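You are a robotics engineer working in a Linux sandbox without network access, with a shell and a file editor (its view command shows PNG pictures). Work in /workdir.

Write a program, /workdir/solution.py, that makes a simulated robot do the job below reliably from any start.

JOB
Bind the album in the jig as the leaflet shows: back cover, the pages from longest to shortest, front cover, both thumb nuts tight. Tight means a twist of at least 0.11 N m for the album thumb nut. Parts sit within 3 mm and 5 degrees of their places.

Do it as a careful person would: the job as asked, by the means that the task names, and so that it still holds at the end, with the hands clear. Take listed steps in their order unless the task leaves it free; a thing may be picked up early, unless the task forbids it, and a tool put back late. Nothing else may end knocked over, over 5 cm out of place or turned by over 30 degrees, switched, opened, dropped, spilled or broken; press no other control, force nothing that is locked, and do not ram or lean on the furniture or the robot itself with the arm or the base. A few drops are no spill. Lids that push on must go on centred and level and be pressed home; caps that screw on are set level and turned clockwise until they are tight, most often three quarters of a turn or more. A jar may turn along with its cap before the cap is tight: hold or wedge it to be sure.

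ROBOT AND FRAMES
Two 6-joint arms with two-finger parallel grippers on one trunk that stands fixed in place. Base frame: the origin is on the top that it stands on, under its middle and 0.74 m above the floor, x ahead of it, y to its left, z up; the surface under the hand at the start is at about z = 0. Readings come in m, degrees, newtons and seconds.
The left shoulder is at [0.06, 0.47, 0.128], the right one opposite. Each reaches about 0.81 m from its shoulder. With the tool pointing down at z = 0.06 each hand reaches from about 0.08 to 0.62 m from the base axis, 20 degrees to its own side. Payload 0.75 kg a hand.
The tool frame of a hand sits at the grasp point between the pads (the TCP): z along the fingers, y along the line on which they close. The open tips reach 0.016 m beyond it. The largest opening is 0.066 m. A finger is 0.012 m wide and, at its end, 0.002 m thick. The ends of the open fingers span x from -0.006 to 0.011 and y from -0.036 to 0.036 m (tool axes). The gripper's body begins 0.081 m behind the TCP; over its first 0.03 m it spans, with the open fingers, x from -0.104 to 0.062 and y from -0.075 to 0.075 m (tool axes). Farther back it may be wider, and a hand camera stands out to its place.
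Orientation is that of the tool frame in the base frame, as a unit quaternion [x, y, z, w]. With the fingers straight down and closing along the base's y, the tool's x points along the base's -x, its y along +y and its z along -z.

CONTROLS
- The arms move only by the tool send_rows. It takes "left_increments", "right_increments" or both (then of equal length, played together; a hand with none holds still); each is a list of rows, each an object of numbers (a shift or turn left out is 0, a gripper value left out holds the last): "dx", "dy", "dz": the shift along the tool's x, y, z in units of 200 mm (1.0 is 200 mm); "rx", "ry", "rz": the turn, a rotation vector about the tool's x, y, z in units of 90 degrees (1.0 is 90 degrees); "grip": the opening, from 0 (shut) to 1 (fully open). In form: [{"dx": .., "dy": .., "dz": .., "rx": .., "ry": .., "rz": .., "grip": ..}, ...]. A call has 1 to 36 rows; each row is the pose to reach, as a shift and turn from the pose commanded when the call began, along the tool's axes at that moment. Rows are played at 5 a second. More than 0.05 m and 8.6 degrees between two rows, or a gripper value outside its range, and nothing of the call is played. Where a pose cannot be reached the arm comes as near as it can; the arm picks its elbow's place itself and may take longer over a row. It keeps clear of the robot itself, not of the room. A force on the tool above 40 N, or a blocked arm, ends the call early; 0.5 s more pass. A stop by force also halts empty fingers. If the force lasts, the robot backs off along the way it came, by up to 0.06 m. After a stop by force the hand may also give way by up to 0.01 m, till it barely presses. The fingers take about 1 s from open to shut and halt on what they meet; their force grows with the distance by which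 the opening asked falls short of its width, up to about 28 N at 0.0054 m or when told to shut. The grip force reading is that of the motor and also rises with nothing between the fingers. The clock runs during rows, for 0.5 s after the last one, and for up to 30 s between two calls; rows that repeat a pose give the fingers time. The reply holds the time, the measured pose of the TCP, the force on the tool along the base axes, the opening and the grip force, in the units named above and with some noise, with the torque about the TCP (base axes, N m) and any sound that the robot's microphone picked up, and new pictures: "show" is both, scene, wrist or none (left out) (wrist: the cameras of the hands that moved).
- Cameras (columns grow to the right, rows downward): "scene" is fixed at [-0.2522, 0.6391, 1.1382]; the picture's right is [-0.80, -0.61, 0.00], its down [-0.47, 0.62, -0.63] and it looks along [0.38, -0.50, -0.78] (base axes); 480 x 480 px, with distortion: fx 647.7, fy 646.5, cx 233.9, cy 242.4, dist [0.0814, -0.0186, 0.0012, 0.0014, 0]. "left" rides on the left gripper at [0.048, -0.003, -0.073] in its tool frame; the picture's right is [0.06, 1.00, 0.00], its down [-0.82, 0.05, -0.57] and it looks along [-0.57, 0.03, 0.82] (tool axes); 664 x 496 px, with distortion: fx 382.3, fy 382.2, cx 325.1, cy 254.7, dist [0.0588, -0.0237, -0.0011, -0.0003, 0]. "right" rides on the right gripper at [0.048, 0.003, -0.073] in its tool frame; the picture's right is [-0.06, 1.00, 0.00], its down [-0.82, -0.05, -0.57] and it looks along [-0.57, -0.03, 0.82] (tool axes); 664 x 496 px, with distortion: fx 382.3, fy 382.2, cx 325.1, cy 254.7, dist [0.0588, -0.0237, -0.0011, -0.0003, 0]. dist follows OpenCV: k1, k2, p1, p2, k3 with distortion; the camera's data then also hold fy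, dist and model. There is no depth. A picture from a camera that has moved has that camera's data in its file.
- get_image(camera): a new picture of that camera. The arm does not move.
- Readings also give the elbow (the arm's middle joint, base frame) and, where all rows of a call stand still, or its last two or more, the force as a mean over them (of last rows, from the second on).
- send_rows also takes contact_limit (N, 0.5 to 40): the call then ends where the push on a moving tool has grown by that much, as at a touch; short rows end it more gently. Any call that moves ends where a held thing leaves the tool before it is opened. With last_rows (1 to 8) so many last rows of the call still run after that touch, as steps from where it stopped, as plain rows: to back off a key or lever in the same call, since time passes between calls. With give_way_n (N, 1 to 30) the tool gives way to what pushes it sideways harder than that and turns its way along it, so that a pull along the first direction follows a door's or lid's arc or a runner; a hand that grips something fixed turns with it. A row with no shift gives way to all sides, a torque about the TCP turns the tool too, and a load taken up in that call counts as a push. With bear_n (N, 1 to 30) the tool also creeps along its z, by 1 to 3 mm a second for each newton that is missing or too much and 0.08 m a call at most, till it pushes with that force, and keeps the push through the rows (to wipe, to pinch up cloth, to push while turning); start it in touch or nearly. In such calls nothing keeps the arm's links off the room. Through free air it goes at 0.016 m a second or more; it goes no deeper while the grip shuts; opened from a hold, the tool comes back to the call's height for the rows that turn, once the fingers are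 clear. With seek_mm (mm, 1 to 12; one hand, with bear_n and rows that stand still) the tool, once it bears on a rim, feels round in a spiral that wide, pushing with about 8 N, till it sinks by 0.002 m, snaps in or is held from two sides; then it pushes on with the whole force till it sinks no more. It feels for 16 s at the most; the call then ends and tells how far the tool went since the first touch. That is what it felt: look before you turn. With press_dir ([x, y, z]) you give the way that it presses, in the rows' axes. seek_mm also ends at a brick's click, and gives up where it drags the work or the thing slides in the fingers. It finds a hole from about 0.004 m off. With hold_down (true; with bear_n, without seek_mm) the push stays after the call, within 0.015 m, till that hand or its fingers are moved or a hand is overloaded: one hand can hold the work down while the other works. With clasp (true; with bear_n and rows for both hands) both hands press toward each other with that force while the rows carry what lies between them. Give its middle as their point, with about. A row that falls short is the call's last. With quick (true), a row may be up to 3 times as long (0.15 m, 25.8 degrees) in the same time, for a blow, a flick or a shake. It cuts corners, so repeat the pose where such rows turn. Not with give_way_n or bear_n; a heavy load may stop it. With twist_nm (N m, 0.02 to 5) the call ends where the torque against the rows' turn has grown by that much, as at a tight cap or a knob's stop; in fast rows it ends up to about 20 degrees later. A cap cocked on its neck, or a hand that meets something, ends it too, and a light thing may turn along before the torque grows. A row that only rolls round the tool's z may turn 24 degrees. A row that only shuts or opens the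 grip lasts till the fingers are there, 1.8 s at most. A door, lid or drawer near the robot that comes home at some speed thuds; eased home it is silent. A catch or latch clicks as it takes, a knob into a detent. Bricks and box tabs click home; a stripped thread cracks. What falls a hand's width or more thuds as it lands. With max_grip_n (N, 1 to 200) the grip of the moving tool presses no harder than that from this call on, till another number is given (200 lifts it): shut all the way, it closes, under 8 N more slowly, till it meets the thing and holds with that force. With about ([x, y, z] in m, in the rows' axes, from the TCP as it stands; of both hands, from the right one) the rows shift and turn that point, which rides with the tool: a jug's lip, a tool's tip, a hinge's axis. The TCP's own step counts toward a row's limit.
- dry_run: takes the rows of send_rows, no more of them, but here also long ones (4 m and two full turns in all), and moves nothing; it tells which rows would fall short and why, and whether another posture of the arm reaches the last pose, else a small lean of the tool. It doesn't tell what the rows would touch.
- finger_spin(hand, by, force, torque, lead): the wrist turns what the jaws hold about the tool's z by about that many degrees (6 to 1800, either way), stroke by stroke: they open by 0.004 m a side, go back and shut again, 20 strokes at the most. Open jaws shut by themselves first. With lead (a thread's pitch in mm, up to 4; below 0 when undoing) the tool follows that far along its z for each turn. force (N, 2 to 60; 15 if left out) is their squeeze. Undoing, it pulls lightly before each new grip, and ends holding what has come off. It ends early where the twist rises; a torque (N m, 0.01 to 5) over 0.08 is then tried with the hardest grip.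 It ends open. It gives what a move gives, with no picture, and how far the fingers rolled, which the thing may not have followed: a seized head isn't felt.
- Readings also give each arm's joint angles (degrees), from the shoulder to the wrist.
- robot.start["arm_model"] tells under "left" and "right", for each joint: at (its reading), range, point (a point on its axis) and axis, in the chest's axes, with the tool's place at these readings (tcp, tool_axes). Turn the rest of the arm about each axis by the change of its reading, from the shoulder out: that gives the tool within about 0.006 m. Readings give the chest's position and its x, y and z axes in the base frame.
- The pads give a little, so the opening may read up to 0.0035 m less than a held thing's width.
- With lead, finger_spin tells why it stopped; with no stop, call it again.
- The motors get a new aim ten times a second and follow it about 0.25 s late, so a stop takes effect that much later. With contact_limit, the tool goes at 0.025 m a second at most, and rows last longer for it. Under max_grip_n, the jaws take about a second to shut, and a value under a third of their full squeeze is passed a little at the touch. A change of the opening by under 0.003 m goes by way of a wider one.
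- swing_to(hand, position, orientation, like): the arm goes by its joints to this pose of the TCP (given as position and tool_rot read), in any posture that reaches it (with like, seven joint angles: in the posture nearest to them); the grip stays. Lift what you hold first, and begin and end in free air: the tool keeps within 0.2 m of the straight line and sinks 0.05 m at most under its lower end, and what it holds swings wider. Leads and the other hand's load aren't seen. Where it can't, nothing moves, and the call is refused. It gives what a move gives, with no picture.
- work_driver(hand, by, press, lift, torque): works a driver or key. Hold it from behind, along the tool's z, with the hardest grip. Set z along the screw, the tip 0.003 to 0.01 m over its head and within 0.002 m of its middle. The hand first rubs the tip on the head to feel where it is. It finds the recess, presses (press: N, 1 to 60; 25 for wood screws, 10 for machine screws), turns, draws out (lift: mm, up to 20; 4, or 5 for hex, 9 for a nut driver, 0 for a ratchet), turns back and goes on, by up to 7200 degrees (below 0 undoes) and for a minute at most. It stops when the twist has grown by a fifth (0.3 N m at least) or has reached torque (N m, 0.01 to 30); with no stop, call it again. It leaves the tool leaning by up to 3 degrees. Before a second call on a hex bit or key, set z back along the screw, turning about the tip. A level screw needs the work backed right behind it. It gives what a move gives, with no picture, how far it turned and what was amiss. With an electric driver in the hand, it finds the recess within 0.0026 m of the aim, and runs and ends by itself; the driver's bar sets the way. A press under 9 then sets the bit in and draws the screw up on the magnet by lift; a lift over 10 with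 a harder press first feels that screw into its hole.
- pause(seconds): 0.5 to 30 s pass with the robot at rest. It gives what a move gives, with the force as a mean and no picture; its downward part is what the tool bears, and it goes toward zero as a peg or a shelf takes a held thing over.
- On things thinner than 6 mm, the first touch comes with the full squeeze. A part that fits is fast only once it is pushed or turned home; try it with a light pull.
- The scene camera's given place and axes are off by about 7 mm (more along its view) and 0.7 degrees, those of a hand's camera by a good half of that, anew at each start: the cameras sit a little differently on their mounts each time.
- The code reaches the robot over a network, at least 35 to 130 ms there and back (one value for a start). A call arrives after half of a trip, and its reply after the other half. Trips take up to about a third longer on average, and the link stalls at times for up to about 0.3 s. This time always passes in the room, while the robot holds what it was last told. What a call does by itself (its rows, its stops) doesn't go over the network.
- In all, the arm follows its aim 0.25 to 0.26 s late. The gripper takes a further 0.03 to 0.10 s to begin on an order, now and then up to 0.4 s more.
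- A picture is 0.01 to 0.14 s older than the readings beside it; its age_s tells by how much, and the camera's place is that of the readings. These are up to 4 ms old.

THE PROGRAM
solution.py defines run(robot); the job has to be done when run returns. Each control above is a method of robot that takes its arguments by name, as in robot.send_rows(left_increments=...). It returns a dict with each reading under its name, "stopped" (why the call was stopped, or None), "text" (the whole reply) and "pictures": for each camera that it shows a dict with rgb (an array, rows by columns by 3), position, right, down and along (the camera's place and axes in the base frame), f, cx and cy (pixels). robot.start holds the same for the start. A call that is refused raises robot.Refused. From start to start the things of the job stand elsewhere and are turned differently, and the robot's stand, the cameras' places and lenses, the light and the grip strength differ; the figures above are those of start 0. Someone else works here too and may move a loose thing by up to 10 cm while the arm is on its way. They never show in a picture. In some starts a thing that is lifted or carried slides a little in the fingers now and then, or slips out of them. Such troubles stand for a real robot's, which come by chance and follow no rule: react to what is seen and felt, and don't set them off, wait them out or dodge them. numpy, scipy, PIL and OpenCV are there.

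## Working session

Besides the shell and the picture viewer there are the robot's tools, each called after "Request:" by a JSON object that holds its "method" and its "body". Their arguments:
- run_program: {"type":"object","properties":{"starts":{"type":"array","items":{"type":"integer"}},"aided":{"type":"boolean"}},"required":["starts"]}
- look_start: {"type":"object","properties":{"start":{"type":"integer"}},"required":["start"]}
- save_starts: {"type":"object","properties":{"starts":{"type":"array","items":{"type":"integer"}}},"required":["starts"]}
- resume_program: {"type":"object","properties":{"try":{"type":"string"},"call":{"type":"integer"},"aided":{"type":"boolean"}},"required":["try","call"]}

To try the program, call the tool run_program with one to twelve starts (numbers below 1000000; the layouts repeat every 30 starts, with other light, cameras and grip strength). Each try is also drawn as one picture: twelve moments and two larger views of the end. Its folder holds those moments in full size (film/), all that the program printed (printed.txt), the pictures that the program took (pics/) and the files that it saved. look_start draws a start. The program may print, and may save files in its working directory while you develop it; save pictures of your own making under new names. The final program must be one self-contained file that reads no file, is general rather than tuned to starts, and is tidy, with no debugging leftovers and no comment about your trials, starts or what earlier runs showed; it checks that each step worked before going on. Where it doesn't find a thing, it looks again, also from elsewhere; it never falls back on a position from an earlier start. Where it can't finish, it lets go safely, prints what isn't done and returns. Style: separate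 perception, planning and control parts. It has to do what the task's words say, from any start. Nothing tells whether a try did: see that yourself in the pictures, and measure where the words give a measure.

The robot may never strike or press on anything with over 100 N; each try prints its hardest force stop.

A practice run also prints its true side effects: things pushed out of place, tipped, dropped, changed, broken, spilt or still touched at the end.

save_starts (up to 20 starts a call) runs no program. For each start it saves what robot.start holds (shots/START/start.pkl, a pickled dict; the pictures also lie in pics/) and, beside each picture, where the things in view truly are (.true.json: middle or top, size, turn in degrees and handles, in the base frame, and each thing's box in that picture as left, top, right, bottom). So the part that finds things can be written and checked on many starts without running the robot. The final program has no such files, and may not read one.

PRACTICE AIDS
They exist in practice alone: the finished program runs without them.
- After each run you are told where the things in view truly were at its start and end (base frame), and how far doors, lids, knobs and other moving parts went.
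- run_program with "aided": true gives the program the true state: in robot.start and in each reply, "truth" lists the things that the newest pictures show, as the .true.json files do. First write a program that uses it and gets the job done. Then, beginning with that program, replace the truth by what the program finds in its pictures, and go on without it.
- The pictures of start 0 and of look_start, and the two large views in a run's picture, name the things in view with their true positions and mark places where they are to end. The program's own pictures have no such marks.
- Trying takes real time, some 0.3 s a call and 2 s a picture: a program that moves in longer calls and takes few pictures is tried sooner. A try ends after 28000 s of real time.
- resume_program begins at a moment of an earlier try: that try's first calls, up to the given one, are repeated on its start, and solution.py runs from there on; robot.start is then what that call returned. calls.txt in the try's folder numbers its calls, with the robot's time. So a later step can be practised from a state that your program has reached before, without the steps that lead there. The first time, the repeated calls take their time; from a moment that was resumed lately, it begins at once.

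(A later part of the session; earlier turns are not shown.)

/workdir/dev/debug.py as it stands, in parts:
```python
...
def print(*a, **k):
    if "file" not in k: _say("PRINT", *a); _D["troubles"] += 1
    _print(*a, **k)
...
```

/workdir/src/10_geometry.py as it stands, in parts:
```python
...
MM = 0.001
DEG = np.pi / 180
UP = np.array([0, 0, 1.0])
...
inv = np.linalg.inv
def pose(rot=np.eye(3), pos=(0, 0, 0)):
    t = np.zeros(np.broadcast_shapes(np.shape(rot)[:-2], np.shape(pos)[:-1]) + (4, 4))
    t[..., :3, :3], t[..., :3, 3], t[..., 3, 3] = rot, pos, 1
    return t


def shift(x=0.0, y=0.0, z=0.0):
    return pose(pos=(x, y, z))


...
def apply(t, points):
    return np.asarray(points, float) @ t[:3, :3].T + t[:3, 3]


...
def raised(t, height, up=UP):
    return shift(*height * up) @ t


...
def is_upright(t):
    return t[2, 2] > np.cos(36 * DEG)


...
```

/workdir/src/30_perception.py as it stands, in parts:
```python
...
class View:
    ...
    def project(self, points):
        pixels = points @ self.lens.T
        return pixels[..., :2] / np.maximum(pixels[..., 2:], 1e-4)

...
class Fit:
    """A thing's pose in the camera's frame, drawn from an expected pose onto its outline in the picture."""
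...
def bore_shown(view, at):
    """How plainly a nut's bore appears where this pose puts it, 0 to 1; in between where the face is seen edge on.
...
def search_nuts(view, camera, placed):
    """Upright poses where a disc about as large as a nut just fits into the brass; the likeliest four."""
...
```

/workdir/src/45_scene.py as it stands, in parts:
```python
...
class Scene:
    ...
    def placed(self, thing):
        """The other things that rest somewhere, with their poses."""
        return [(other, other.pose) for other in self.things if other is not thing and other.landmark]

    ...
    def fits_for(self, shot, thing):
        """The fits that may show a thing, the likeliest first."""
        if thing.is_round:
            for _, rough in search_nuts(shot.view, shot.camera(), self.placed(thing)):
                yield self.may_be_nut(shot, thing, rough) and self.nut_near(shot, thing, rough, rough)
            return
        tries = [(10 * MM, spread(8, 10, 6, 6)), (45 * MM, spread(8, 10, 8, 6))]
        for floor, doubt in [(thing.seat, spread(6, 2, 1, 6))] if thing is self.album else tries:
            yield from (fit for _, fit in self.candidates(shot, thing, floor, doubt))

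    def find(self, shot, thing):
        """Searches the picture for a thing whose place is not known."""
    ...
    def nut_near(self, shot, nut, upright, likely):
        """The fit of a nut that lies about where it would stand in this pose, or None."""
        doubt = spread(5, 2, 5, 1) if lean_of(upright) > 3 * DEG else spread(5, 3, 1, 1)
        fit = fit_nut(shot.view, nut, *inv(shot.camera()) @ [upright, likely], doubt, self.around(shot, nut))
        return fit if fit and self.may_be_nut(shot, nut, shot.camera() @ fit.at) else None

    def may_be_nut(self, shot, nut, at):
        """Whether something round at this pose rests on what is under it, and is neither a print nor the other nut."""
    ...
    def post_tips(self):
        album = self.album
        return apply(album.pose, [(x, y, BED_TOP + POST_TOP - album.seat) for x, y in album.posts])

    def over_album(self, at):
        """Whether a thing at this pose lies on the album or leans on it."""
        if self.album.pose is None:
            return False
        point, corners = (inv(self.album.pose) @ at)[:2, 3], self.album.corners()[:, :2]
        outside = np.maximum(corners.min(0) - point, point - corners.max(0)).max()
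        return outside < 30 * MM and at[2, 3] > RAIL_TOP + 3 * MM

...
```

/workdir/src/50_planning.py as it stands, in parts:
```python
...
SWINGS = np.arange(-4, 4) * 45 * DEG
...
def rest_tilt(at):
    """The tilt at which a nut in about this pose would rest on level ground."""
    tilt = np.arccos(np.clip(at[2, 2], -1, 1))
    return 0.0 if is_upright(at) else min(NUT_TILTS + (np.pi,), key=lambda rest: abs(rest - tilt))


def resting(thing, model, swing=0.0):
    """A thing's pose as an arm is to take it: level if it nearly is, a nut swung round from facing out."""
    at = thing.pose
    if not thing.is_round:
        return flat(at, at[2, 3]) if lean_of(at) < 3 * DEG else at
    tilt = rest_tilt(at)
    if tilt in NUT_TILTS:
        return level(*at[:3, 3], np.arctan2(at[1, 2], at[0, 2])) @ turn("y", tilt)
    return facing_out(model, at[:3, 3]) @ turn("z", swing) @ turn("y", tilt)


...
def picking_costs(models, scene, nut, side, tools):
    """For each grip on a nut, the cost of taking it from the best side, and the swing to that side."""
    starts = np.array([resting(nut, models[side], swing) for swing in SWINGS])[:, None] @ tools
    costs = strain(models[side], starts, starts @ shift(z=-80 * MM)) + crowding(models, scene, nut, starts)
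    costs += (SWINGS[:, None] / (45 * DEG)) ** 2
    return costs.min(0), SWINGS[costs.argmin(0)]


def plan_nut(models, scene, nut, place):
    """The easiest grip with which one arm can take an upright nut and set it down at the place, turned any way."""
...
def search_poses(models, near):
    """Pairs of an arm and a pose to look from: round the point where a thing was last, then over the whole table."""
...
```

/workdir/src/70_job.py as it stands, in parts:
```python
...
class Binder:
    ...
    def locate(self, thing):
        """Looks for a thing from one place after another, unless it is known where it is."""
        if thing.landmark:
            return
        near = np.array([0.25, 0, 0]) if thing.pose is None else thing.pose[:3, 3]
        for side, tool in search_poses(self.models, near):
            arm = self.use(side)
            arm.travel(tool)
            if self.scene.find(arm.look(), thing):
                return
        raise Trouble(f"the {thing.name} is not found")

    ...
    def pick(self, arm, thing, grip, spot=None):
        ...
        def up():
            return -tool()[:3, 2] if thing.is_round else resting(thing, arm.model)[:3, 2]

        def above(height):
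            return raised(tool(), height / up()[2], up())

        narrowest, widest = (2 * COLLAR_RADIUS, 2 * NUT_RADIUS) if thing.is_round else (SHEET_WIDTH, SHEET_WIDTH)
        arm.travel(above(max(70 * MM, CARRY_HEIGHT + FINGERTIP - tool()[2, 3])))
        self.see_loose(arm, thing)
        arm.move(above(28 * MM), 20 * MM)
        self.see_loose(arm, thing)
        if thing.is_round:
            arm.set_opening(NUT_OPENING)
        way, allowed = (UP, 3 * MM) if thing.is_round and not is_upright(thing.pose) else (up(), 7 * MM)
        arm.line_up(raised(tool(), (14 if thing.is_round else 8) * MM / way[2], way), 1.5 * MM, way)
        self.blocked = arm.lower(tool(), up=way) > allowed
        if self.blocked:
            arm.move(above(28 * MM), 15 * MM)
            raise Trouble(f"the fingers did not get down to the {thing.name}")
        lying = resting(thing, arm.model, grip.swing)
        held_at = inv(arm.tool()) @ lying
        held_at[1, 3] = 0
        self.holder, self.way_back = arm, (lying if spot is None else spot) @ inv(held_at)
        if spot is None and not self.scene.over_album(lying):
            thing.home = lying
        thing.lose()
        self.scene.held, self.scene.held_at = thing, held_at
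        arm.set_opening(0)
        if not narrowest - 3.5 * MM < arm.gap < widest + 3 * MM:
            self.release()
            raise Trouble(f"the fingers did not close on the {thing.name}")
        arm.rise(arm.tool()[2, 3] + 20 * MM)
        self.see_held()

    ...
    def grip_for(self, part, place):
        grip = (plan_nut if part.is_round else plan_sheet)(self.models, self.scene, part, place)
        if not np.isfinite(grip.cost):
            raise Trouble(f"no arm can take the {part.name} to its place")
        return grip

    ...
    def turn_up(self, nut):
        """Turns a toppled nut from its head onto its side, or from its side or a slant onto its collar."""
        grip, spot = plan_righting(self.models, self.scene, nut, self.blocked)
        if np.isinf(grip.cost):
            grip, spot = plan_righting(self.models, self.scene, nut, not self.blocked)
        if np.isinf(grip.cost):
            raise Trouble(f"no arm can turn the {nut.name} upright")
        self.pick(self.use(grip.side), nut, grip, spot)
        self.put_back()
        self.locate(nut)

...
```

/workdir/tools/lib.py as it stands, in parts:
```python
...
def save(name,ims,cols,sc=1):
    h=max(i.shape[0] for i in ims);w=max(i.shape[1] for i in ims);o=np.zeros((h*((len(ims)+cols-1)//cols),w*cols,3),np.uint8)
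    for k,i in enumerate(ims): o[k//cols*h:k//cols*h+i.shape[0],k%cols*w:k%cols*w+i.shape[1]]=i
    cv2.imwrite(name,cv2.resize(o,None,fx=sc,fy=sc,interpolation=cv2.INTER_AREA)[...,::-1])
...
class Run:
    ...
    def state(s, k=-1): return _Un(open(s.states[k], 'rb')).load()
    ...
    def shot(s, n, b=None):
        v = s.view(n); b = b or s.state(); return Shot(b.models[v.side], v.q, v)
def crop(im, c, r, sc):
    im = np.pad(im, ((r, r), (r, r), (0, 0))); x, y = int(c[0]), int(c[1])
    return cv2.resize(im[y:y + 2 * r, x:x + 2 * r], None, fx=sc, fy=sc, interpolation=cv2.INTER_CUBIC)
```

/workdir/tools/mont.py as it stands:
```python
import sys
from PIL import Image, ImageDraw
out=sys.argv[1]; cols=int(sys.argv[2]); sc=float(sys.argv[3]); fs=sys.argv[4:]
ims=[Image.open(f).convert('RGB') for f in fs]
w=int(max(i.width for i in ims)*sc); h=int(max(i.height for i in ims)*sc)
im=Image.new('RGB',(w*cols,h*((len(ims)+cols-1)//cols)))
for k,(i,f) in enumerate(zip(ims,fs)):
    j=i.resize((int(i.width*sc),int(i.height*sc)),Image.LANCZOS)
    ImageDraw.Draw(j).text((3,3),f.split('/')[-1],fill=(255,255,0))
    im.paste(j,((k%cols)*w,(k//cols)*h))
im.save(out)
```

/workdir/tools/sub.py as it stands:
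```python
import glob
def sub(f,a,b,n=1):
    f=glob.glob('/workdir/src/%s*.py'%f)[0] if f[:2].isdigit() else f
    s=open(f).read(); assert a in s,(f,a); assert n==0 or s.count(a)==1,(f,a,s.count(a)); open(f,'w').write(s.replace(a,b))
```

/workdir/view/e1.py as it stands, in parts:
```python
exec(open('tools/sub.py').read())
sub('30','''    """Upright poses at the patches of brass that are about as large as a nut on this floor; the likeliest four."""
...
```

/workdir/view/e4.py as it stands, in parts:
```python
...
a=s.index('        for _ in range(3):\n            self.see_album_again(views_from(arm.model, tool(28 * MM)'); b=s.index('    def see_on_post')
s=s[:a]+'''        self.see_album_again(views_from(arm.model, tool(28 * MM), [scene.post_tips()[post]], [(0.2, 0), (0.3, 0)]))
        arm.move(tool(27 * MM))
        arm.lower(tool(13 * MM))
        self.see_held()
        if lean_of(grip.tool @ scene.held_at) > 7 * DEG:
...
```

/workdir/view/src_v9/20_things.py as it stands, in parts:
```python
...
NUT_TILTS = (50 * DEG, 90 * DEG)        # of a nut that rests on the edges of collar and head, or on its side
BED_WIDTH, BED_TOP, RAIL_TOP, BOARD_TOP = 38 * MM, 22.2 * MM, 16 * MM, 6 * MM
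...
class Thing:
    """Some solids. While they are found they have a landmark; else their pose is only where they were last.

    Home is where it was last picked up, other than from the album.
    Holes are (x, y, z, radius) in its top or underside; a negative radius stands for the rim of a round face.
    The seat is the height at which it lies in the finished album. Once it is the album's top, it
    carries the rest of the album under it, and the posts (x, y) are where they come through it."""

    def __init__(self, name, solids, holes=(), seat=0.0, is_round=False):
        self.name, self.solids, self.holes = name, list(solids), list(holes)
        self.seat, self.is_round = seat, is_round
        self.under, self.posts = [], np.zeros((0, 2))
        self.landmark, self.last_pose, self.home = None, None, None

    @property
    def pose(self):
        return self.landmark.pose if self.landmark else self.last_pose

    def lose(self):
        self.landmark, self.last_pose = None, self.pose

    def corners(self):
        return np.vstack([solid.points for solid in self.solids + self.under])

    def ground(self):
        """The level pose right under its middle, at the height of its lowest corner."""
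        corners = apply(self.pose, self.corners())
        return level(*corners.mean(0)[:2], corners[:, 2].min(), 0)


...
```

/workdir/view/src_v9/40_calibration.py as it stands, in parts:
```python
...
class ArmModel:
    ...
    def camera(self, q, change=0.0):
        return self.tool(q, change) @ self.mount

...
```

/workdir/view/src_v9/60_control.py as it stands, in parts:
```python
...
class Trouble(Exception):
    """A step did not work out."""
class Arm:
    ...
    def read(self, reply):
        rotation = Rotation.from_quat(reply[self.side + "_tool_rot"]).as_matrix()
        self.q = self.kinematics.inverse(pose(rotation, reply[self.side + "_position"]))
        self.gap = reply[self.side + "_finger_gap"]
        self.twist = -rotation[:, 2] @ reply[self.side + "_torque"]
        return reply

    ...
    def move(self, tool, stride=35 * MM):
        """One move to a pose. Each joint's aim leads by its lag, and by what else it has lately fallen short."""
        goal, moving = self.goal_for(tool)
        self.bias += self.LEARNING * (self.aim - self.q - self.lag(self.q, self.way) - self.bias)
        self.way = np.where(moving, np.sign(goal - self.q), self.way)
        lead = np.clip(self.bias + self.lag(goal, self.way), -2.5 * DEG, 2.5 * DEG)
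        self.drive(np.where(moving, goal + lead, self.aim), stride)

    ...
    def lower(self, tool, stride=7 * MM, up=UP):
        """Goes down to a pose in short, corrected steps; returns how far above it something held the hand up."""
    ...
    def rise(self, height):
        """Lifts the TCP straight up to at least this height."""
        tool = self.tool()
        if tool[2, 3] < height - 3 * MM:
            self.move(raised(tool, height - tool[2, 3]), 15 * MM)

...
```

Request:
{"method": "run_program", "body": {"starts": [135,124,13,22,8,26]}}

```text
start 135: the program ran to its end; ended at 754 s after 503 calls; force stops 0; side effects: none; picture: runs/049_start135/film.png
truly, at the start (base frame, m): binding jig middle [0.335, -0.08, 0.013], turned -90.0 degrees; album back cover middle [0.346, 0.092, 0.034], turned -8.0 degrees; album page middle [0.359, -0.396, 0.018], turned 1.0 degrees; album page middle [0.358, -0.244, 0.018], turned 1.0 degrees; album page middle [0.378, 0.318, 0.018], turned -8.0 degrees; album page middle [0.36, -0.472, 0.018], turned 1.0 degrees; album page middle [0.358, -0.32, 0.018], turned 1.0 degrees; album page middle [0.356, 0.168, 0.018], turned -8.0 degrees; album front cover middle [0.367, 0.243, 0.018], turned -8.0 degrees; album thumb nut middle [0.218, 0.156, 0.013], turned -27.0 degrees; album thumb nut middle [0.236, -0.283, 0.013], turned -89.0 degrees; first album board middle [0.337, 0.209, 0.008], turned -98.0 degrees; album leaflet middle [0.613, -0.069, 0.133], turned -87.0 degrees; second album board middle [0.334, -0.358, 0.008], turned -89.0 degrees
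truly, at the end (base frame, m): binding jig middle [0.335, -0.08, 0.013], turned -90.0 degrees; album back cover middle [0.335, -0.08, 0.04], turned -90.0 degrees; album page middle [0.334, -0.077, 0.028], turned -90.0 degrees; album page middle [0.334, -0.07, 0.031], turned -90.0 degrees; album page middle [0.335, -0.067, 0.034], turned -90.0 degrees; album page middle [0.335, -0.062, 0.037], turned -90.0 degrees; album page middle [0.334, -0.056, 0.04], turned -89.0 degrees; album page middle [0.335, -0.051, 0.043], turned -90.0 degrees; album front cover middle [0.334, -0.046, 0.046], turned -90.0 degrees; album thumb nut middle [0.101, -0.16, 0.011], turned -11.0 degrees; second album board middle [0.334, -0.358, 0.008], turned -89.0 degrees; first album board middle [0.337, 0.209, 0.008], turned -98.0 degrees
the red page is caught; lifting it again
the first thumb nut has moved
dropped on purpose
the first thumb nut is not found
no arm can turn the first thumb nut upright
no arm can turn the first thumb nut upright
no arm can turn the first thumb nut upright
no arm can turn the first thumb nut upright
no arm can turn the first thumb nut upright
no arm can turn the first thumb nut upright
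no arm can turn the first thumb nut upright
no arm can turn the first thumb nut upright
no arm can turn the first thumb nut upright
no arm can turn the first thumb nut upright
no arm can turn the first thumb nut upright
no arm can turn the first thumb nut upright
no arm can turn the first thumb nut upright
not done: first thumb nut, second thumb nut

start 124: the program ran to its end; ended at 3094 s after 1857 calls; force stops 0; side effects: album nut0 on the floor; picture: runs/049_start124/film.png
truly, at the start (base frame, m): binding jig middle [0.235, 0.02, 0.013], turned -90.0 degrees; album back cover middle [0.303, 0.198, 0.034], turned 9.0 degrees; album page middle [0.287, -0.319, 0.018], turned 5.0 degrees; album page middle [0.275, -0.168, 0.018], turned 5.0 degrees; album page middle [0.269, 0.424, 0.018], turned 9.0 degrees; album page middle [0.293, -0.395, 0.018], turned 5.0 degrees; album page middle [0.281, -0.244, 0.018], turned 5.0 degrees; album page middle [0.292, 0.273, 0.018], turned 9.0 degrees; album front cover middle [0.28, 0.348, 0.018], turned 9.0 degrees; album thumb nut middle [0.156, -0.215, 0.013], turned -85.0 degrees; album leaflet middle [0.533, 0.038, 0.133], turned -89.0 degrees; first album board middle [0.261, 0.307, 0.008], turned -81.0 degrees; second album board middle [0.259, -0.283, 0.008], turned -85.0 degrees
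truly, at the end (base frame, m): binding jig middle [0.235, 0.02, 0.013], turned -90.0 degrees; album back cover middle [0.236, 0.02, 0.04], turned -90.0 degrees; album page middle [0.236, 0.023, 0.028], turned -90.0 degrees; album page middle [0.236, 0.029, 0.031], turned -90.0 degrees; album page middle [0.236, 0.034, 0.034], turned -90.0 degrees; album page middle [0.235, 0.04, 0.037], turned -90.0 degrees; album page middle [0.236, 0.044, 0.04], turned -89.0 degrees; album page middle [0.236, 0.049, 0.043], turned -91.0 degrees; album front cover middle [0.236, 0.054, 0.046], turned -90.0 degrees; album thumb nut middle [0.255, 0.024, 0.055], turned -151.0 degrees; first album board middle [0.262, 0.307, 0.008], turned -81.0 degrees; second album board middle [0.259, -0.283, 0.008], turned -85.0 degrees; brass letter holder middle [0.205, 0.54, -0.217], turned -90.0 degrees
dropped on purpose
dropped on purpose
the first thumb nut lies another way than it seemed
the first thumb nut is not seen where it was
the right arm stopped: stopped in row 1 (right hand): the held thing left the tool; the commanded pose is now the measured one
dropped on purpose
the first thumb nut is not seen where it was
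the first thumb nut is not seen where it was
the first thumb nut is not seen where it was
dropped on purpose
the first thumb nut has moved
dropped on purpose
the second thumb nut is not found
the second thumb nut is not found
the second thumb nut is not found
the second thumb nut is not found
the second thumb nut is not found
the second thumb nut is not found
the second thumb nut is not found
the second thumb nut is not found
the second thumb nut is not found
the second thumb nut is not found
the second thumb nut is not found
the second thumb nut is not found
the second thumb nut is not found
the second thumb nut is not found
the second thumb nut is not found
not done: second thumb nut

start 13: the program ran to its end; ended at 1737 s after 1214 calls; force stops 0; side effects: none; picture: runs/049_start13/film.png
truly, at the start (base frame, m): binding jig middle [0.298, -0.012, 0.013], turned -19.0 degrees; album back cover middle [0.35, 0.137, 0.034], turned 3.0 degrees; album page middle [0.326, -0.355, 0.018], turned -9.0 degrees; album page middle [0.35, -0.205, 0.018], turned -9.0 degrees; album page middle [0.337, 0.365, 0.018], turned 3.0 degrees; album page middle [0.313, -0.43, 0.018], turned -9.0 degrees; album page middle [0.338, -0.28, 0.018], turned -9.0 degrees; album page middle [0.346, 0.213, 0.018], turned 3.0 degrees; album front cover middle [0.342, 0.289, 0.018], turned 3.0 degrees; album thumb nut middle [0.226, 0.169, 0.013], turned -87.0 degrees; album thumb nut middle [0.224, -0.223, 0.013], turned -99.0 degrees; first album board middle [0.319, 0.25, 0.008], turned -87.0 degrees; second album board middle [0.307, -0.314, 0.008], turned -99.0 degrees; album leaflet middle [0.582, -0.049, 0.133], turned -88.0 degrees
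truly, at the end (base frame, m): binding jig middle [0.298, -0.012, 0.013], turned -19.0 degrees; album back cover middle [0.298, -0.012, 0.04], turned -19.0 degrees; album page middle [0.295, -0.012, 0.029], turned -19.0 degrees; album page middle [0.29, -0.01, 0.031], turned -20.0 degrees; album page middle [0.286, -0.008, 0.034], turned -20.0 degrees; album page middle [0.28, -0.005, 0.037], turned -19.0 degrees; album page middle [0.276, -0.004, 0.04], turned -19.0 degrees; album page middle [0.27, -0.003, 0.043], turned -19.0 degrees; album front cover middle [0.266, -0.001, 0.046], turned -19.0 degrees; album thumb nut middle [0.282, 0.083, 0.007], turned -117.0 degrees; album thumb nut middle [0.244, 0.027, 0.055], turned -107.0 degrees; second album board middle [0.307, -0.314, 0.008], turned -99.0 degrees; first album board middle [0.319, 0.249, 0.008], turned -87.0 degrees
dropped on purpose
dropped on purpose
the first thumb nut is not seen where it was
dropped on purpose
dropped on purpose
dropped on purpose
dropped on purpose
the second thumb nut is not seen where it was
the second thumb nut lies another way than it seemed
dropped on purpose
the fingers did not get down to the second thumb nut
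the second thumb nut lies another way than it seemed
the fingers did not get down to the second thumb nut
the fingers did not get down to the second thumb nut
the fingers did not get down to the second thumb nut
the fingers did not get down to the second thumb nut
the fingers did not get down to the second thumb nut
the fingers did not get down to the second thumb nut
the fingers did not get down to the second thumb nut
the fingers did not get down to the second thumb nut
the fingers did not get down to the second thumb nut
not done: second thumb nut

start 22: the program ran to its end; ended at 2283 s after 1505 calls; force stops 0; side effects: none; picture: runs/049_start22/film.png
truly, at the start (base frame, m): binding jig middle [0.252, -0.09, 0.013], turned 148.0 degrees; album back cover middle [0.248, 0.09, 0.034], turned -6.0 degrees; album page middle [0.278, -0.39, 0.018], turned 0.0 degrees; album page middle [0.277, -0.238, 0.018], turned 0.0 degrees; album page middle [0.272, 0.317, 0.018], turned -6.0 degrees; album page middle [0.279, -0.466, 0.018], turned 0.0 degrees; album page middle [0.278, -0.314, 0.018], turned 0.0 degrees; album page middle [0.256, 0.166, 0.018], turned -6.0 degrees; album front cover middle [0.264, 0.242, 0.018], turned -6.0 degrees; album thumb nut middle [0.13, 0.141, 0.013], turned -96.0 degrees; album thumb nut middle [0.156, -0.277, 0.013], turned -90.0 degrees; album leaflet middle [0.529, -0.075, 0.133], turned -88.0 degrees; first album board middle [0.235, 0.206, 0.008], turned -96.0 degrees; second album board middle [0.253, -0.352, 0.008], turned -90.0 degrees
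truly, at the end (base frame, m): binding jig middle [0.252, -0.09, 0.013], turned 148.0 degrees; album back cover middle [0.252, -0.091, 0.04], turned -32.0 degrees; album page middle [0.249, -0.088, 0.028], turned -32.0 degrees; album page middle [0.245, -0.085, 0.031], turned -32.0 degrees; album page middle [0.241, -0.083, 0.034], turned -31.0 degrees; album page middle [0.236, -0.08, 0.037], turned -32.0 degrees; album page middle [0.232, -0.078, 0.04], turned -32.0 degrees; album page middle [0.228, -0.075, 0.043], turned -32.0 degrees; album front cover middle [0.223, -0.072, 0.046], turned -32.0 degrees; album thumb nut middle [0.049, 0.023, 0.007], turned -144.0 degrees; album thumb nut middle [0.259, -0.073, 0.055], turned -62.0 degrees; second album board middle [0.252, -0.352, 0.008], turned -89.0 degrees; first album board middle [0.235, 0.207, 0.008], turned -96.0 degrees
the left arm stopped: stopped in row 4 (left hand): the held thing left the tool; the commanded pose is now the measured one
dropped on purpose
dropped on purpose
dropped on purpose
dropped on purpose
the first thumb nut is not seen where it was
the fingers did not close on the second thumb nut
dropped on purpose
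the fingers did not get down to the second thumb nut
the second thumb nut is not seen where it was
the second thumb nut lies another way than it seemed
dropped on purpose
dropped on purpose
the second thumb nut is not found
the second thumb nut is not found
no arm can turn the second thumb nut upright
no arm can turn the second thumb nut upright
no arm can turn the second thumb nut upright
no arm can turn the second thumb nut upright
no arm can turn the second thumb nut upright
no arm can turn the second thumb nut upright
no arm can turn the second thumb nut upright
not done: second thumb nut

start 8: the program ran to its end; ended at 979 s after 712 calls; force stops 0; side effects: none; picture: runs/049_start8/film.png
truly, at the start (base frame, m): binding jig middle [0.335, -0.03, 0.013], turned -90.0 degrees; album back cover middle [0.358, 0.13, 0.034], turned -1.0 degrees; album page middle [0.388, -0.375, 0.018], turned -2.0 degrees; album page middle [0.392, -0.223, 0.018], turned -2.0 degrees; album page middle [0.362, 0.358, 0.018], turned -1.0 degrees; album page middle [0.386, -0.451, 0.018], turned -2.0 degrees; album page middle [0.39, -0.299, 0.018], turned -2.0 degrees; album page middle [0.359, 0.206, 0.018], turned -1.0 degrees; album front cover middle [0.361, 0.282, 0.018], turned -1.0 degrees; album thumb nut middle [0.236, 0.17, 0.013], turned -91.0 degrees; album thumb nut middle [0.277, -0.24, 0.013], turned 67.0 degrees; first album board middle [0.335, 0.244, 0.008], turned -91.0 degrees; second album board middle [0.364, -0.336, 0.008], turned -92.0 degrees; album leaflet middle [0.625, -0.03, 0.133], turned -90.0 degrees
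truly, at the end (base frame, m): binding jig middle [0.335, -0.03, 0.013], turned -90.0 degrees; album back cover middle [0.335, -0.03, 0.04], turned -90.0 degrees; album page middle [0.334, -0.027, 0.028], turned -90.0 degrees; album page middle [0.334, -0.021, 0.031], turned -90.0 degrees; album page middle [0.335, -0.015, 0.034], turned -90.0 degrees; album page middle [0.335, -0.01, 0.037], turned -89.0 degrees; album page middle [0.334, -0.006, 0.04], turned -90.0 degrees; album page middle [0.334, -0.001, 0.043], turned -90.0 degrees; album front cover middle [0.335, 0.004, 0.046], turned -90.0 degrees; album thumb nut middle [0.236, 0.17, 0.013], turned -91.0 degrees; album thumb nut middle [0.343, -0.018, 0.055], turned 74.0 degrees; second album board middle [0.364, -0.336, 0.008], turned -92.0 degrees; first album board middle [0.335, 0.244, 0.008], turned -91.0 degrees
dropped on purpose
the fingers did not close on the first thumb nut
the fingers did not close on the first thumb nut
the fingers did not close on the first thumb nut
the fingers did not close on the first thumb nut
the fingers did not close on the first thumb nut
the fingers did not close on the first thumb nut
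the fingers did not close on the first thumb nut
the fingers did not close on the first thumb nut
the fingers did not close on the first thumb nut
the fingers did not close on the first thumb nut
the fingers did not close on the first thumb nut
the fingers did not close on the first thumb nut
the fingers did not close on the first thumb nut
the fingers did not close on the first thumb nut
the fingers did not close on the first thumb nut
not done: first thumb nut, second thumb nut

start 26: the program ran to its end; ended at 1430 s after 1015 calls; force stops 0; side effects: none; picture: runs/049_start26/film.png
truly, at the start (base frame, m): binding jig middle [0.335, 0.07, 0.013], turned -90.0 degrees; album back cover middle [0.346, 0.244, 0.034], turned -5.0 degrees; album page middle [0.39, -0.251, 0.018], turned 4.0 degrees; album page middle [0.379, -0.099, 0.018], turned 4.0 degrees; album page middle [0.367, 0.471, 0.018], turned -5.0 degrees; album page middle [0.395, -0.327, 0.018], turned 4.0 degrees; album page middle [0.385, -0.175, 0.018], turned 4.0 degrees; album page middle [0.353, 0.32, 0.018], turned -5.0 degrees; album front cover middle [0.36, 0.396, 0.018], turned -5.0 degrees; album thumb nut middle [0.228, 0.293, 0.013], turned -95.0 degrees; album thumb nut middle [0.26, -0.145, 0.013], turned -86.0 degrees; second album board middle [0.362, -0.215, 0.008], turned -86.0 degrees; first album board middle [0.332, 0.36, 0.008], turned -95.0 degrees; album leaflet middle [0.615, 0.082, 0.133], turned -92.0 degrees
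truly, at the end (base frame, m): binding jig middle [0.335, 0.062, 0.013], turned -91.0 degrees; album back cover middle [0.335, 0.061, 0.04], turned -91.0 degrees; album page middle [0.335, 0.065, 0.028], turned -91.0 degrees; album page middle [0.334, 0.071, 0.031], turned -91.0 degrees; album page middle [0.334, 0.076, 0.034], turned -91.0 degrees; album page middle [0.334, 0.081, 0.037], turned -91.0 degrees; album page middle [0.334, 0.085, 0.04], turned -91.0 degrees; album page middle [0.335, 0.091, 0.043], turned -91.0 degrees; album front cover middle [0.335, 0.096, 0.046], turned -91.0 degrees; album thumb nut middle [0.349, 0.183, 0.011], turned -119.0 degrees; album thumb nut middle [0.354, 0.065, 0.055], turned 161.0 degrees; first album board middle [0.331, 0.36, 0.008], turned -95.0 degrees; second album board middle [0.362, -0.215, 0.008], turned -86.0 degrees
dropped on purpose
dropped on purpose
dropped on purpose
dropped on purpose
dropped on purpose
the fingers did not get down to the second thumb nut
the second thumb nut has moved
the fingers did not get down to the second thumb nut
the fingers did not get down to the second thumb nut
no arm can turn the second thumb nut upright
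no arm can turn the second thumb nut upright
no arm can turn the second thumb nut upright
no arm can turn the second thumb nut upright
no arm can turn the second thumb nut upright
no arm can turn the second thumb nut upright
no arm can turn the second thumb nut upright
no arm can turn the second thumb nut upright
no arm can turn the second thumb nut upright
no arm can turn the second thumb nut upright
no arm can turn the second thumb nut upright
not done: second thumb nut
```

```bash
cd /workdir; for s in 135 13 8 26; do echo == $s; tac runs/049_start$s/log.txt | awk '{print} /DROP/{exit}' | tac | grep "PRINT\|PICK\|find .*\[\|opening . 0\|DROP" | cut -c1-165 | head -11; done; echo; tac runs/049_start13/log.txt | grep -m1 -A9 "did not get down" | tac | cut -c1-170
```

```text
== 135
[624.8 c432 p85] DROP first thumb nut [ 319.57 -133.68   82.62  -15.16   19.76]
[628.8 c435 p85]   opening r 0 -> 0.0 20.6
[628.8 c435 p85] PRINT dropped on purpose
[737.5 c498 p104] PRINT the first thumb nut is not found
[748.4 c502 p105]   find first thumb nut pic 105 [ 330.27 -115.08   34.08  101.19   57.34]
[748.4 c502 p105] PRINT no arm can turn the first thumb nut upright
[748.4 c502 p105] PRINT no arm can turn the first thumb nut upright
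[748.4 c502 p105] PRINT no arm can turn the first thumb nut upright
[748.4 c502 p105] PRINT no arm can turn the first thumb nut upright
[748.4 c502 p105] PRINT no arm can turn the first thumb nut upright
[748.4 c502 p105] PRINT no arm can turn the first thumb nut upright
== 13
[1499.3 c1023 p169] DROP second thumb nut [229.81  75.72  79.81 -78.55  17.81]
[1503.2 c1026 p169]   opening l 0 -> 0.0001 23.5
[1503.2 c1026 p169] PRINT dropped on purpose
[1516.2 c1035 p171]   find second thumb nut pic 171 [274.77  84.92  13.17 178.89   0.  ]
[1516.2 c1035 p171] PICK second thumb nut left [274.77  84.92  13.17 178.89   0.  ] grip [   8.48    0.      1.69   -0.   -150.     -0.  ] cost 5.5 lean 0
[1538.4 c1049 p173] PRINT the fingers did not get down to the second thumb nut
[1543.1 c1052 p173] PICK second thumb nut left [ 274.74   84.95   14.64 -173.07    0.01] grip [   2.     0.    12.8   -0.  -180.    -0. ] cost 0.0 lean 0
[1551.6 c1058 p175] PRINT the second thumb nut lies another way than it seemed
[1551.6 c1058 p175] PICK second thumb nut left [280.75  78.66   5.96 132.61  89.44] grip [  16.15    0.     -7.    127.28   -0.   -127.28] cost 0.0 lean 0
[1568.8 c1073 p177] PRINT the fingers did not get down to the second thumb nut
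[1573.1 c1076 p177] PICK second thumb nut left [ 281.79   78.19    2.72 -178.66   81.49] grip [  15.59    0.     -7.    127.28   -0.   -127.28] cost 0.0 lean 0
== 8
[558.1 c398 p78] DROP first thumb nut [347.8  -20.85  80.01  72.02  21.39]
[562.0 c401 p78]   opening r 0 -> 0.0004 23.5
[562.0 c401 p78] PRINT dropped on purpose
[570.0 c407 p79]   find first thumb nut pic 79 [346.96 -21.85  49.36  -2.06   0.  ]
[570.0 c407 p79] PICK first thumb nut right [346.96 -21.85  49.36  -2.06   0.  ] grip [  0.77   0.   -21.35   0.    -5.     0.  ] cost 0.1 lean 0
[589.8 c421 p81]   opening r 0 -> 0.0251 33.0
[594.2 c424 p81] PRINT the fingers did not close on the first thumb nut
[596.6 c427 p82]   find first thumb nut pic 82 [347.32 -22.13  49.98  -1.11   0.  ]
[596.6 c427 p82] PICK first thumb nut right [347.32 -22.13  49.98  -1.11   0.  ] grip [  0.77   0.   -21.35   0.    -5.     0.  ] cost 0.1 lean 0
[616.4 c441 p84]   opening r 0 -> 0.0253 33.4
[621.0 c444 p84] PRINT the fingers did not close on the first thumb nut
== 26
[1311.2 c920 p140] DROP second thumb nut [323.34 180.63  80.52 -56.21  14.76]
[1315.0 c923 p140]   opening l 0 -> 0.0 20.9
[1315.0 c923 p140] PRINT dropped on purpose
[1322.8 c929 p141]   find second thumb nut pic 141 [355.45 197.67  10.87 145.62  89.53]
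[1322.8 c929 p141] PICK second thumb nut left [355.45 197.67  10.87 145.62  89.53] grip [ 11.39   0.   -16.52   0.   -65.     0.  ] cost 4.8 lean 0
[1346.6 c948 p143] PRINT the fingers did not get down to the second thumb nut
[1351.4 c951 p143] PICK second thumb nut left [355.08 197.79  10.89  64.08  88.93] grip [ 16.13   0.   -11.    -0.   -90.    -0.  ] cost 0.0 lean 0
[1354.5 c954 p144] PRINT the second thumb nut has moved
[1354.5 c954 p144] PICK second thumb nut left [356.71 193.07   1.45  26.37  82.  ] grip [ 15.61   0.   -11.    -0.   -90.    -0.  ] cost 0.0 lean 0
[1372.0 c968 p146] PRINT the fingers did not get down to the second thumb nut
[1376.6 c971 p146] PICK second thumb nut left [356.82 193.37   2.14  38.74  80.86] grip [ 15.54   0.   -11.    -0.   -90.    -0.  ] cost 0.0 lean 0

[1722.2 c1204 p193]   move l to [277.87  81.67  31.61 129.37   0.  ] err [ 0.4  -1.09  1.17 -0.4  -0.14  0.18] F [1.8, -2.0, 1.8]
[1723.2 c1205 p193]   move l to [277.87  81.67  31.61 129.37   0.  ] err [ 0.3  -0.99  0.97 -0.4  -0.14  0.18] F [1.4, -2.2, 1.6]
[1723.2 c1205 p193]   lowered, left 1.0
[1724.4 c1206 p193]   move l to [277.87  81.67  25.92 129.37   0.  ] err [-0.14 -0.86  1.63 -0.26 -0.34  0.26] F [0.3, -1.1, 2.7]
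[1725.4 c1207 p193]   move l to [277.87  81.67  22.57 129.37   0.  ] err [-0.34  0.25  0.43 -0.43  0.12 -0.12] F [-0.9, 2.8, 4.2]
[1726.3 c1208 p193]   move l to [277.87  81.67  17.8  129.37   0.  ] err [-0.34  0.25  5.1  -0.43  0.12 -0.12] F [-0.4, 2.0, 12.0]
[1727.3 c1209 p193]   move l to [277.87  81.67  17.75 129.37   0.  ] err [-0.1  -0.11  5.17 -0.34 -0.44 -0.13] F [-1.0, 0.6, 16.6]
[1727.3 c1209 p193]   lowered, left 10.3
[1728.7 c1210 p193]   move l to [277.87  81.67  40.61 129.37   0.  ] err [-0.93  0.38 -5.32 -0.35 -0.03 -0.17] F [-0.8, 1.0, -4.0]
[1728.7 c1210 p193] PRINT the fingers did not get down to the second thumb nut
```

```bash
cd /workdir && python3 tools/mont.py view/b.png 3 0.7 $(ls runs/049_start13/fit_* | tail -1) $(ls runs/049_start8/fit_* | tail -1) $(ls runs/049_start26/fit_* | tail -1)
```

```text
(no output)
```

View /workdir/view/b.png

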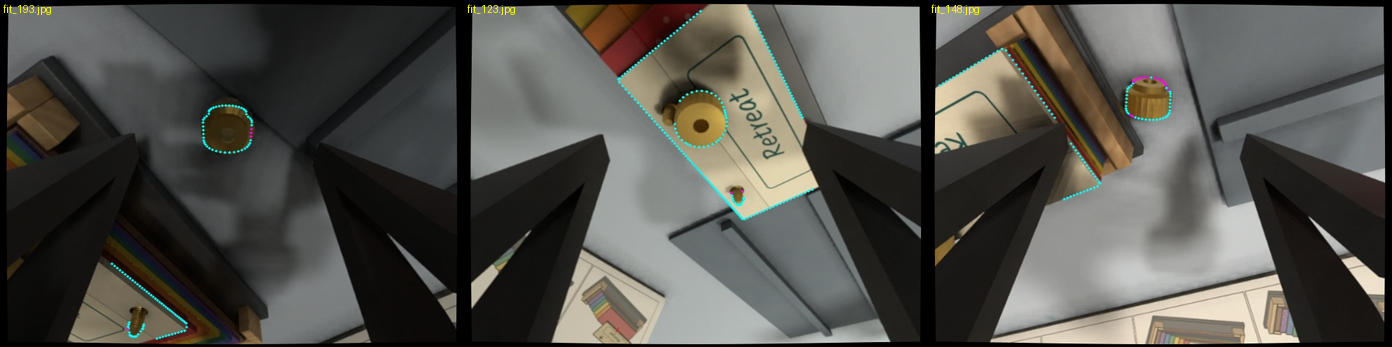

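```bash
cd /workdir && sed -n '/^class Landmark/,$p' src/40_calibration.py; cat > /tmp/a.py <<'E'
exec(open('/workdir/tools/lib.py').read())
def d(t): return np.r_[(t@shift(z=8*MM))[:3,3]/MM, np.degrees(np.arccos(t[2,2])), np.degrees(np.arctan2(t[1,2],t[0,2]))].round(0)
log=[]; old=Fit.__init__
def new(s,*a,**k): old(s,*a,**k); log.append(s)
Fit.__init__=new
r=Run('049_start135'); b=r.state(-1); sc=b.scene; nut=sc.nuts[0]; nut.lose(); ims=[]
for n in range(86,106):
    s=r.shot(n,b); v=s.view
    p=apply(inv(s.camera()),np.array([97,-160,11] if n<105 else [330,-115,40])*MM); c=v.project(p)
    if not(0<c[0]<664 and 0<c[1]<496): continue
    log.clear(); res=list(sc.fits_for(s,nut))
    print(n,c.round(),round(np.linalg.norm(p),3),[d(x[1]) for x in search_nuts(v,s.camera(),sc.placed(nut))],[bool(x) for x in res])
    for f in sorted(log,key=lambda f:-(f.share+f.count/200+bore_shown(v,f.at)/2))[:2]: print('   ',d(s.camera()@f.at),round(f.share,2),f.count,f.in_view,round(bore_shown(v,f.at),2))
    ims+=[crop(v.rgb.astype(np.uint8),c,40,2)]
save('/workdir/view/a.png',ims,6)
E
python3 /tmp/a.py
```

```text
class Landmark:
    """The pose of a thing while it rests. If it lies flat, floor is at what height, within a doubt."""

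    def __init__(self, at, floor=None, doubt=0.1 * MM):
        self.pose, self.floor, self.doubt = at, floor, doubt


class Sighting:
    """What one fit tells about a landmark's pose in a camera's frame."""

    def __init__(self, model, q, landmark, fit):
        self.model, self.q, self.landmark, self.at = model, q, landmark, fit.linearised
        blur = 0.2 + 1.2 * np.linalg.norm(self.at[:3, 3])
        soften = inv(np.eye(6) + fit.information * spread(blur, blur, 0.15, 0.15) ** 2)
        values, vectors = np.linalg.eigh(soften @ fit.information)
        root = np.sqrt(np.maximum(values, 1e-6))
        self.root, self.bias = root[:, None] * vectors.T, vectors.T @ soften @ fit.pull / root
        self.misfit = 0.0


def calibrate(sightings, rounds=3):
    """Refines the arms' errors and the landmarks' poses by robust Gauss-Newton steps."""
    models = list({id(s.model): s.model for s in sightings}.values())
    landmarks = list({id(s.landmark): s.landmark for s in sightings}.values())
    size = len(ArmModel.DOUBT)
    first = size * len(models)
    for _ in range(rounds):
        normal = np.diag(np.r_[np.zeros(first), np.tile(spread(50, 50, 10, 10) ** -2, len(landmarks))])
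        pull = np.zeros(len(normal))
        for m, model in enumerate(models):
            own = np.arange(m * size, (m + 1) * size)
            normal[own, own] += ArmModel.DOUBT ** -2
            pull[own] -= model.errors / ArmModel.DOUBT ** 2
            group = [s for s in sightings if s.model is model]
            q, seen, poses = [np.array(a) for a in zip(*[(s.q, s.at, s.landmark.pose) for s in group])]
            gaps = np.stack([unstep(inv(model.camera(q, change[:size]) @ seen) @ poses @ step(change[size:]))
                             for change in 1e-7 * np.eye(size + 7, size + 6, -1)], -1)
            for s, gap in zip(group, gaps):
                error = s.root @ gap[:, 0] - s.bias
                s.misfit = np.linalg.norm(error)
                slopes = s.root @ (gap[:, 1:] - gap[:, :1]) / 1e-7
                columns = np.r_[own, first + 6 * landmarks.index(s.landmark) + np.arange(6)]
                weight = 1 / np.hypot(1, s.misfit / 3)
                normal[np.ix_(columns, columns)] += weight * slopes.T @ slopes
                pull[columns] -= weight * slopes.T @ error
        for k, landmark in enumerate(landmarks):
            if landmark.floor is not None:
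                columns = first + 6 * k + np.arange(6)
                up, height = landmark.pose[2, :3], landmark.pose[2, 3]
                slopes = np.array([[*up, 0, 0, 0], [0, 0, 0, up[2], 0, -up[0]], [0, 0, 0, 0, up[2], -up[1]]])
                weighted = slopes.T / np.array([landmark.doubt, 0.05 * DEG, 0.05 * DEG]) ** 2
                normal[np.ix_(columns, columns)] += weighted @ slopes
                pull[columns] -= weighted @ (height - landmark.floor, up[1], -up[0])
        change = np.linalg.solve(normal, pull)
        for m, model in enumerate(models):
            model.errors = model.errors + change[m * size:(m + 1) * size]
        for k, landmark in enumerate(landmarks):
            landmark.pose = landmark.pose @ step(change[first + 6 * k:first + 6 * k + 6])
94 [564.   8.] 0.302 [] []
95 [308.  28.] 0.27 [array([  97., -159.,   14.,    0.,    0.]), array([ 319., -126.,   47.,   21.,  -90.])] [False, False]
    [  97. -159.   15.   90. -101.] 0.85 22 39 0.35
    [  97. -159.   15.   90. -101.] 0.81 21 22 0.35
96 [68. 45.] 0.317 [array([  97., -158.,   14.,    0.,    0.])] [False]
    [  97. -157.   12.    0. -109.] 0.66 61 38 0.0
    [  97. -157.   13.    0. -119.] 0.64 59 38 0.0
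104 [66. 11.] 0.314 [] []
105 [347. 230.] 0.237 [array([ 334., -127.,   44.,   21.,  -90.])] [True]
    [ 327. -128.   43.  122.  -86.] 0.8 28 30 0.35
    [ 326. -126.   46.  113.  -93.] 0.42 13 21 0.35
```

View /workdir/view/a.png

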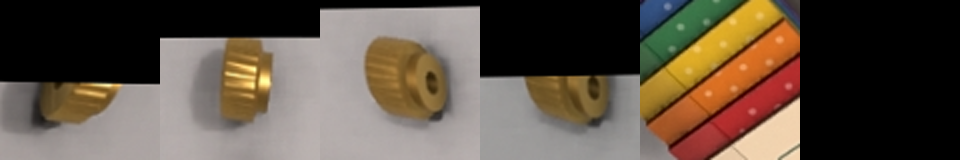

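```bash
cd /workdir && python3 - <<'E'
exec(open('tools/sub.py').read())
sub('20','''    Home is where it was last picked up, other than from the album.
''','''    Home is where it was last picked up, other than from the album; a glimpse is where it may lie while it is lost.
    Misses are the lines along which the fingers have failed to close on it since it was last held.
''')
sub('20','''        self.landmark, self.last_pose, self.home = None, None, None
''','''        self.landmark, self.last_pose, self.home, self.glimpse = None, None, None, None
        self.misses = []
''')
sub('45','''                yield self.may_be_nut(shot, thing, rough) and self.nut_near(shot, thing, rough, rough)
''','''                if self.may_be_nut(shot, thing, rough):
                    if not self.over_album(raised(rough, RAIL_TOP)):
                        thing.glimpse = rough
                    yield self.nut_near(shot, thing, rough, rough)
''')
sub('45','''        return fit if fit and self.may_be_nut(shot, nut, shot.camera() @ fit.at) else None
''','''        if not fit or self.over_album(upright) and fit.count < 40:
            return None
        return fit if self.may_be_nut(shot, nut, shot.camera() @ fit.at) else None
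''')
sub('20','''        self.landmark, self.last_pose = None, self.pose
''','''        self.landmark, self.last_pose, self.glimpse = None, self.pose, None
''')
sub('70','''        near = np.array([0.25, 0, 0]) if thing.pose is None else thing.pose[:3, 3]
        for side, tool in search_poses(self.models, near):
''','''        near = next(at for at in (thing.glimpse, thing.pose, shift(x=0.25)) if at is not None)
        thing.glimpse = None
        for side, tool in search_poses(self.models, near[:3, 3]):
''')
sub('50','''    tilt = rest_tilt(at)
    if tilt in NUT_TILTS:''','''    at, tilt = raised(at, max(0, -thing.ground()[2, 3])), rest_tilt(at)
    if tilt in NUT_TILTS:''')
sub('50','''    costs += (SWINGS[:, None] / (45 * DEG)) ** 2
''','''    costs += (SWINGS[:, None] / (45 * DEG)) ** 2 + sum(20 * (starts[..., :3, 1] @ line) ** 8 for line in nut.misses)
''')
sub('70','''        self.blocked = arm.lower(tool(), up=way) > allowed
''','''        thing.misses.append(tool()[:3, 1])
        self.blocked = arm.lower(tool(), up=way) > (3 if toppled and not self.blocked else 7) * MM
''')
sub('70','''        way, allowed = (UP, 3 * MM) if thing.is_round and not is_upright(thing.pose) else (up(), 7 * MM)
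''','''        toppled = thing.is_round and not is_upright(thing.pose)
        way = UP if toppled else up()
''')
sub('70','''            arm.move(above(28 * MM), 15 * MM)
            raise''','''            arm.move(above(28 * MM), 15 * MM)
            thing.lose()
            raise''')
sub('70','''        arm.rise(arm.tool()[2, 3] + 20 * MM)
''','''        thing.misses.clear()
        arm.rise(arm.tool()[2, 3] + 20 * MM)
''')
sub('70','''            raise Trouble(f"no arm can turn''','''            nut.lose()
            raise Trouble(f"no arm can turn''')
sub('70','''            raise Trouble(f"no arm can take''','''            part.lose()
            raise Trouble(f"no arm can take''')
E
awk 'length>120' src/*.py; sed -n '/def pick/,/def carry/p' src/70_job.py
cat > /tmp/a.py <<'E'
exec(open('/workdir/tools/lib.py').read())
def d(t): return np.r_[(t@shift(z=8*MM))[:3,3]/MM, np.degrees(np.arccos(t[2,2])), np.degrees(np.arctan2(t[1,2],t[0,2]))].round(0)
r=Run('049_start135'); b=r.state(-1); sc=b.scene; nut=sc.nuts[0]; nut.home=nut.pose; nut.lose()
print([(n,sc.find(r.shot(n,b),nut),None if nut.glimpse is None else d(nut.glimpse)[:2].tolist()) for n in range(86,106)])
print(len(search_poses(b.models,nut.glimpse[:3,3])),[(s,(t[:3,3]/MM).round()) for s,t in search_poses(b.models,nut.glimpse[:3,3])[:6]])
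r=Run('049_start8'); b=r.state(-1); sc=b.scene; nut=sc.nuts[0]; nut.home=nut.pose; nut.lose(); print(sc.find(r.shot(79,b),nut))
for k in range(4):
    g=plan_nut(b.models,sc,nut,nut.home); y=(resting(nut,b.models[g.side],g.swing)@g.tool)[:3,1]; nut.misses.append(y); print(g.side,g.swing/DEG,g.cost,y, (sc.post_tips()-nut.pose[:3,3])[1]/MM)
for tag,ns in (('049_start13',range(171,180)),('049_start26',range(141,149))):
    r=Run(tag)
    for n in ns:
        b=r.state(-1); sc=b.scene; nut=sc.nuts[1]; nut.lose(); ok=sc.find(r.shot(n,b),nut); print(tag,n,ok and d(nut.pose))
E
python3 /tmp/a.py
```

```text
    def pick(self, arm, thing, grip, spot=None):
        """Takes a thing up. It would be put back as it lay, unless another spot is given for that."""
        def tool():
            wanted = resting(thing, arm.model, grip.swing) @ grip.tool
            floor = thing.ground()[2, 3] if thing.is_round or lean_of(thing.pose) > 10 * DEG else 0.0
            return raised(wanted, max(0, floor - 1 * MM - lowest_tip(wanted, arm.gap)))

        def up():
            return -tool()[:3, 2] if thing.is_round else resting(thing, arm.model)[:3, 2]

        def above(height):
            return raised(tool(), height / up()[2], up())

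        narrowest, widest = (2 * COLLAR_RADIUS, 2 * NUT_RADIUS) if thing.is_round else (SHEET_WIDTH, SHEET_WIDTH)
        arm.travel(above(max(70 * MM, CARRY_HEIGHT + FINGERTIP - tool()[2, 3])))
        self.see_loose(arm, thing)
        arm.move(above(28 * MM), 20 * MM)
        self.see_loose(arm, thing)
        if thing.is_round:
            arm.set_opening(NUT_OPENING)
        toppled = thing.is_round and not is_upright(thing.pose)
        way = UP if toppled else up()
        arm.line_up(raised(tool(), (14 if thing.is_round else 8) * MM / way[2], way), 1.5 * MM, way)
        thing.misses.append(tool()[:3, 1])
        self.blocked = arm.lower(tool(), up=way) > (3 if toppled and not self.blocked else 7) * MM
        if self.blocked:
            arm.move(above(28 * MM), 15 * MM)
            thing.lose()
            raise Trouble(f"the fingers did not get down to the {thing.name}")
        lying = resting(thing, arm.model, grip.swing)
        held_at = inv(arm.tool()) @ lying
        held_at[1, 3] = 0
        self.holder, self.way_back = arm, (lying if spot is None else spot) @ inv(held_at)
        if spot is None and not self.scene.over_album(lying):
            thing.home = lying
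        thing.lose()
        self.scene.held, self.scene.held_at = thing, held_at
        arm.set_opening(0)
        if not narrowest - 3.5 * MM < arm.gap < widest + 3 * MM:
            self.release()
            raise Trouble(f"the fingers did not close on the {thing.name}")
        thing.misses.clear()
        arm.rise(arm.tool()[2, 3] + 20 * MM)
        self.see_held()

    def carry(self, tool):
[(86, False, None), (87, False, None), (88, False, None), (89, False, None), (90, False, None), (91, False, None), (92, False, None), (93, False, None), (94, False, None), (95, False, [97.0, -159.0]), (96, False, [97.0, -158.0]), (97, False, [97.0, -158.0]), (98, False, [97.0, -158.0]), (99, False, [97.0, -158.0]), (100, False, [97.0, -158.0]), (101, False, [97.0, -158.0]), (102, False, [97.0, -158.0]), (103, False, [97.0, -158.0]), (104, False, [97.0, -158.0]), (105, False, [97.0, -158.0])]
19 [('right', array([  90., -217.,  170.])), ('right', array([  55., -185.,  140.])), ('right', array([ 131., -194.,  140.])), ('right', array([300., -40., 200.])), ('right', array([ 300., -200.,  200.])), ('right', array([ 300., -360.,  200.]))]
TrueTraceback (most recent call last):
  File "/tmp/a.py", line 8, in <module>
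    g=plan_nut(b.models,sc,nut,nut.home); y=(resting(nut,b.models[g.side],g.swing)@g.tool)[:3,1]; nut.misses.append(y); print(g.side,g.swing/DEG,g.cost,y, (sc.post_tips()-nut.pose[:3,3])[1]/MM)
  File "/workdir/src/50_planning.py", line 149, in plan_nut
    costs, swings = picking_costs(models, scene, nut, side, tools)
                    ~~~~~~~~~~~~~^^^^^^^^^^^^^^^^^^^^^^^^^^^^^^^^^
  File "/workdir/src/50_planning.py", line 138, in picking_costs
    costs += (SWINGS[:, None] / (45 * DEG)) ** 2 + sum(20 * (starts[..., :3, 1] @ line) ** 8 for line in nut.misses)
                                                                                                         ^^^^^^^^^^
AttributeError: 'Thing' object has no attribute 'misses'
```

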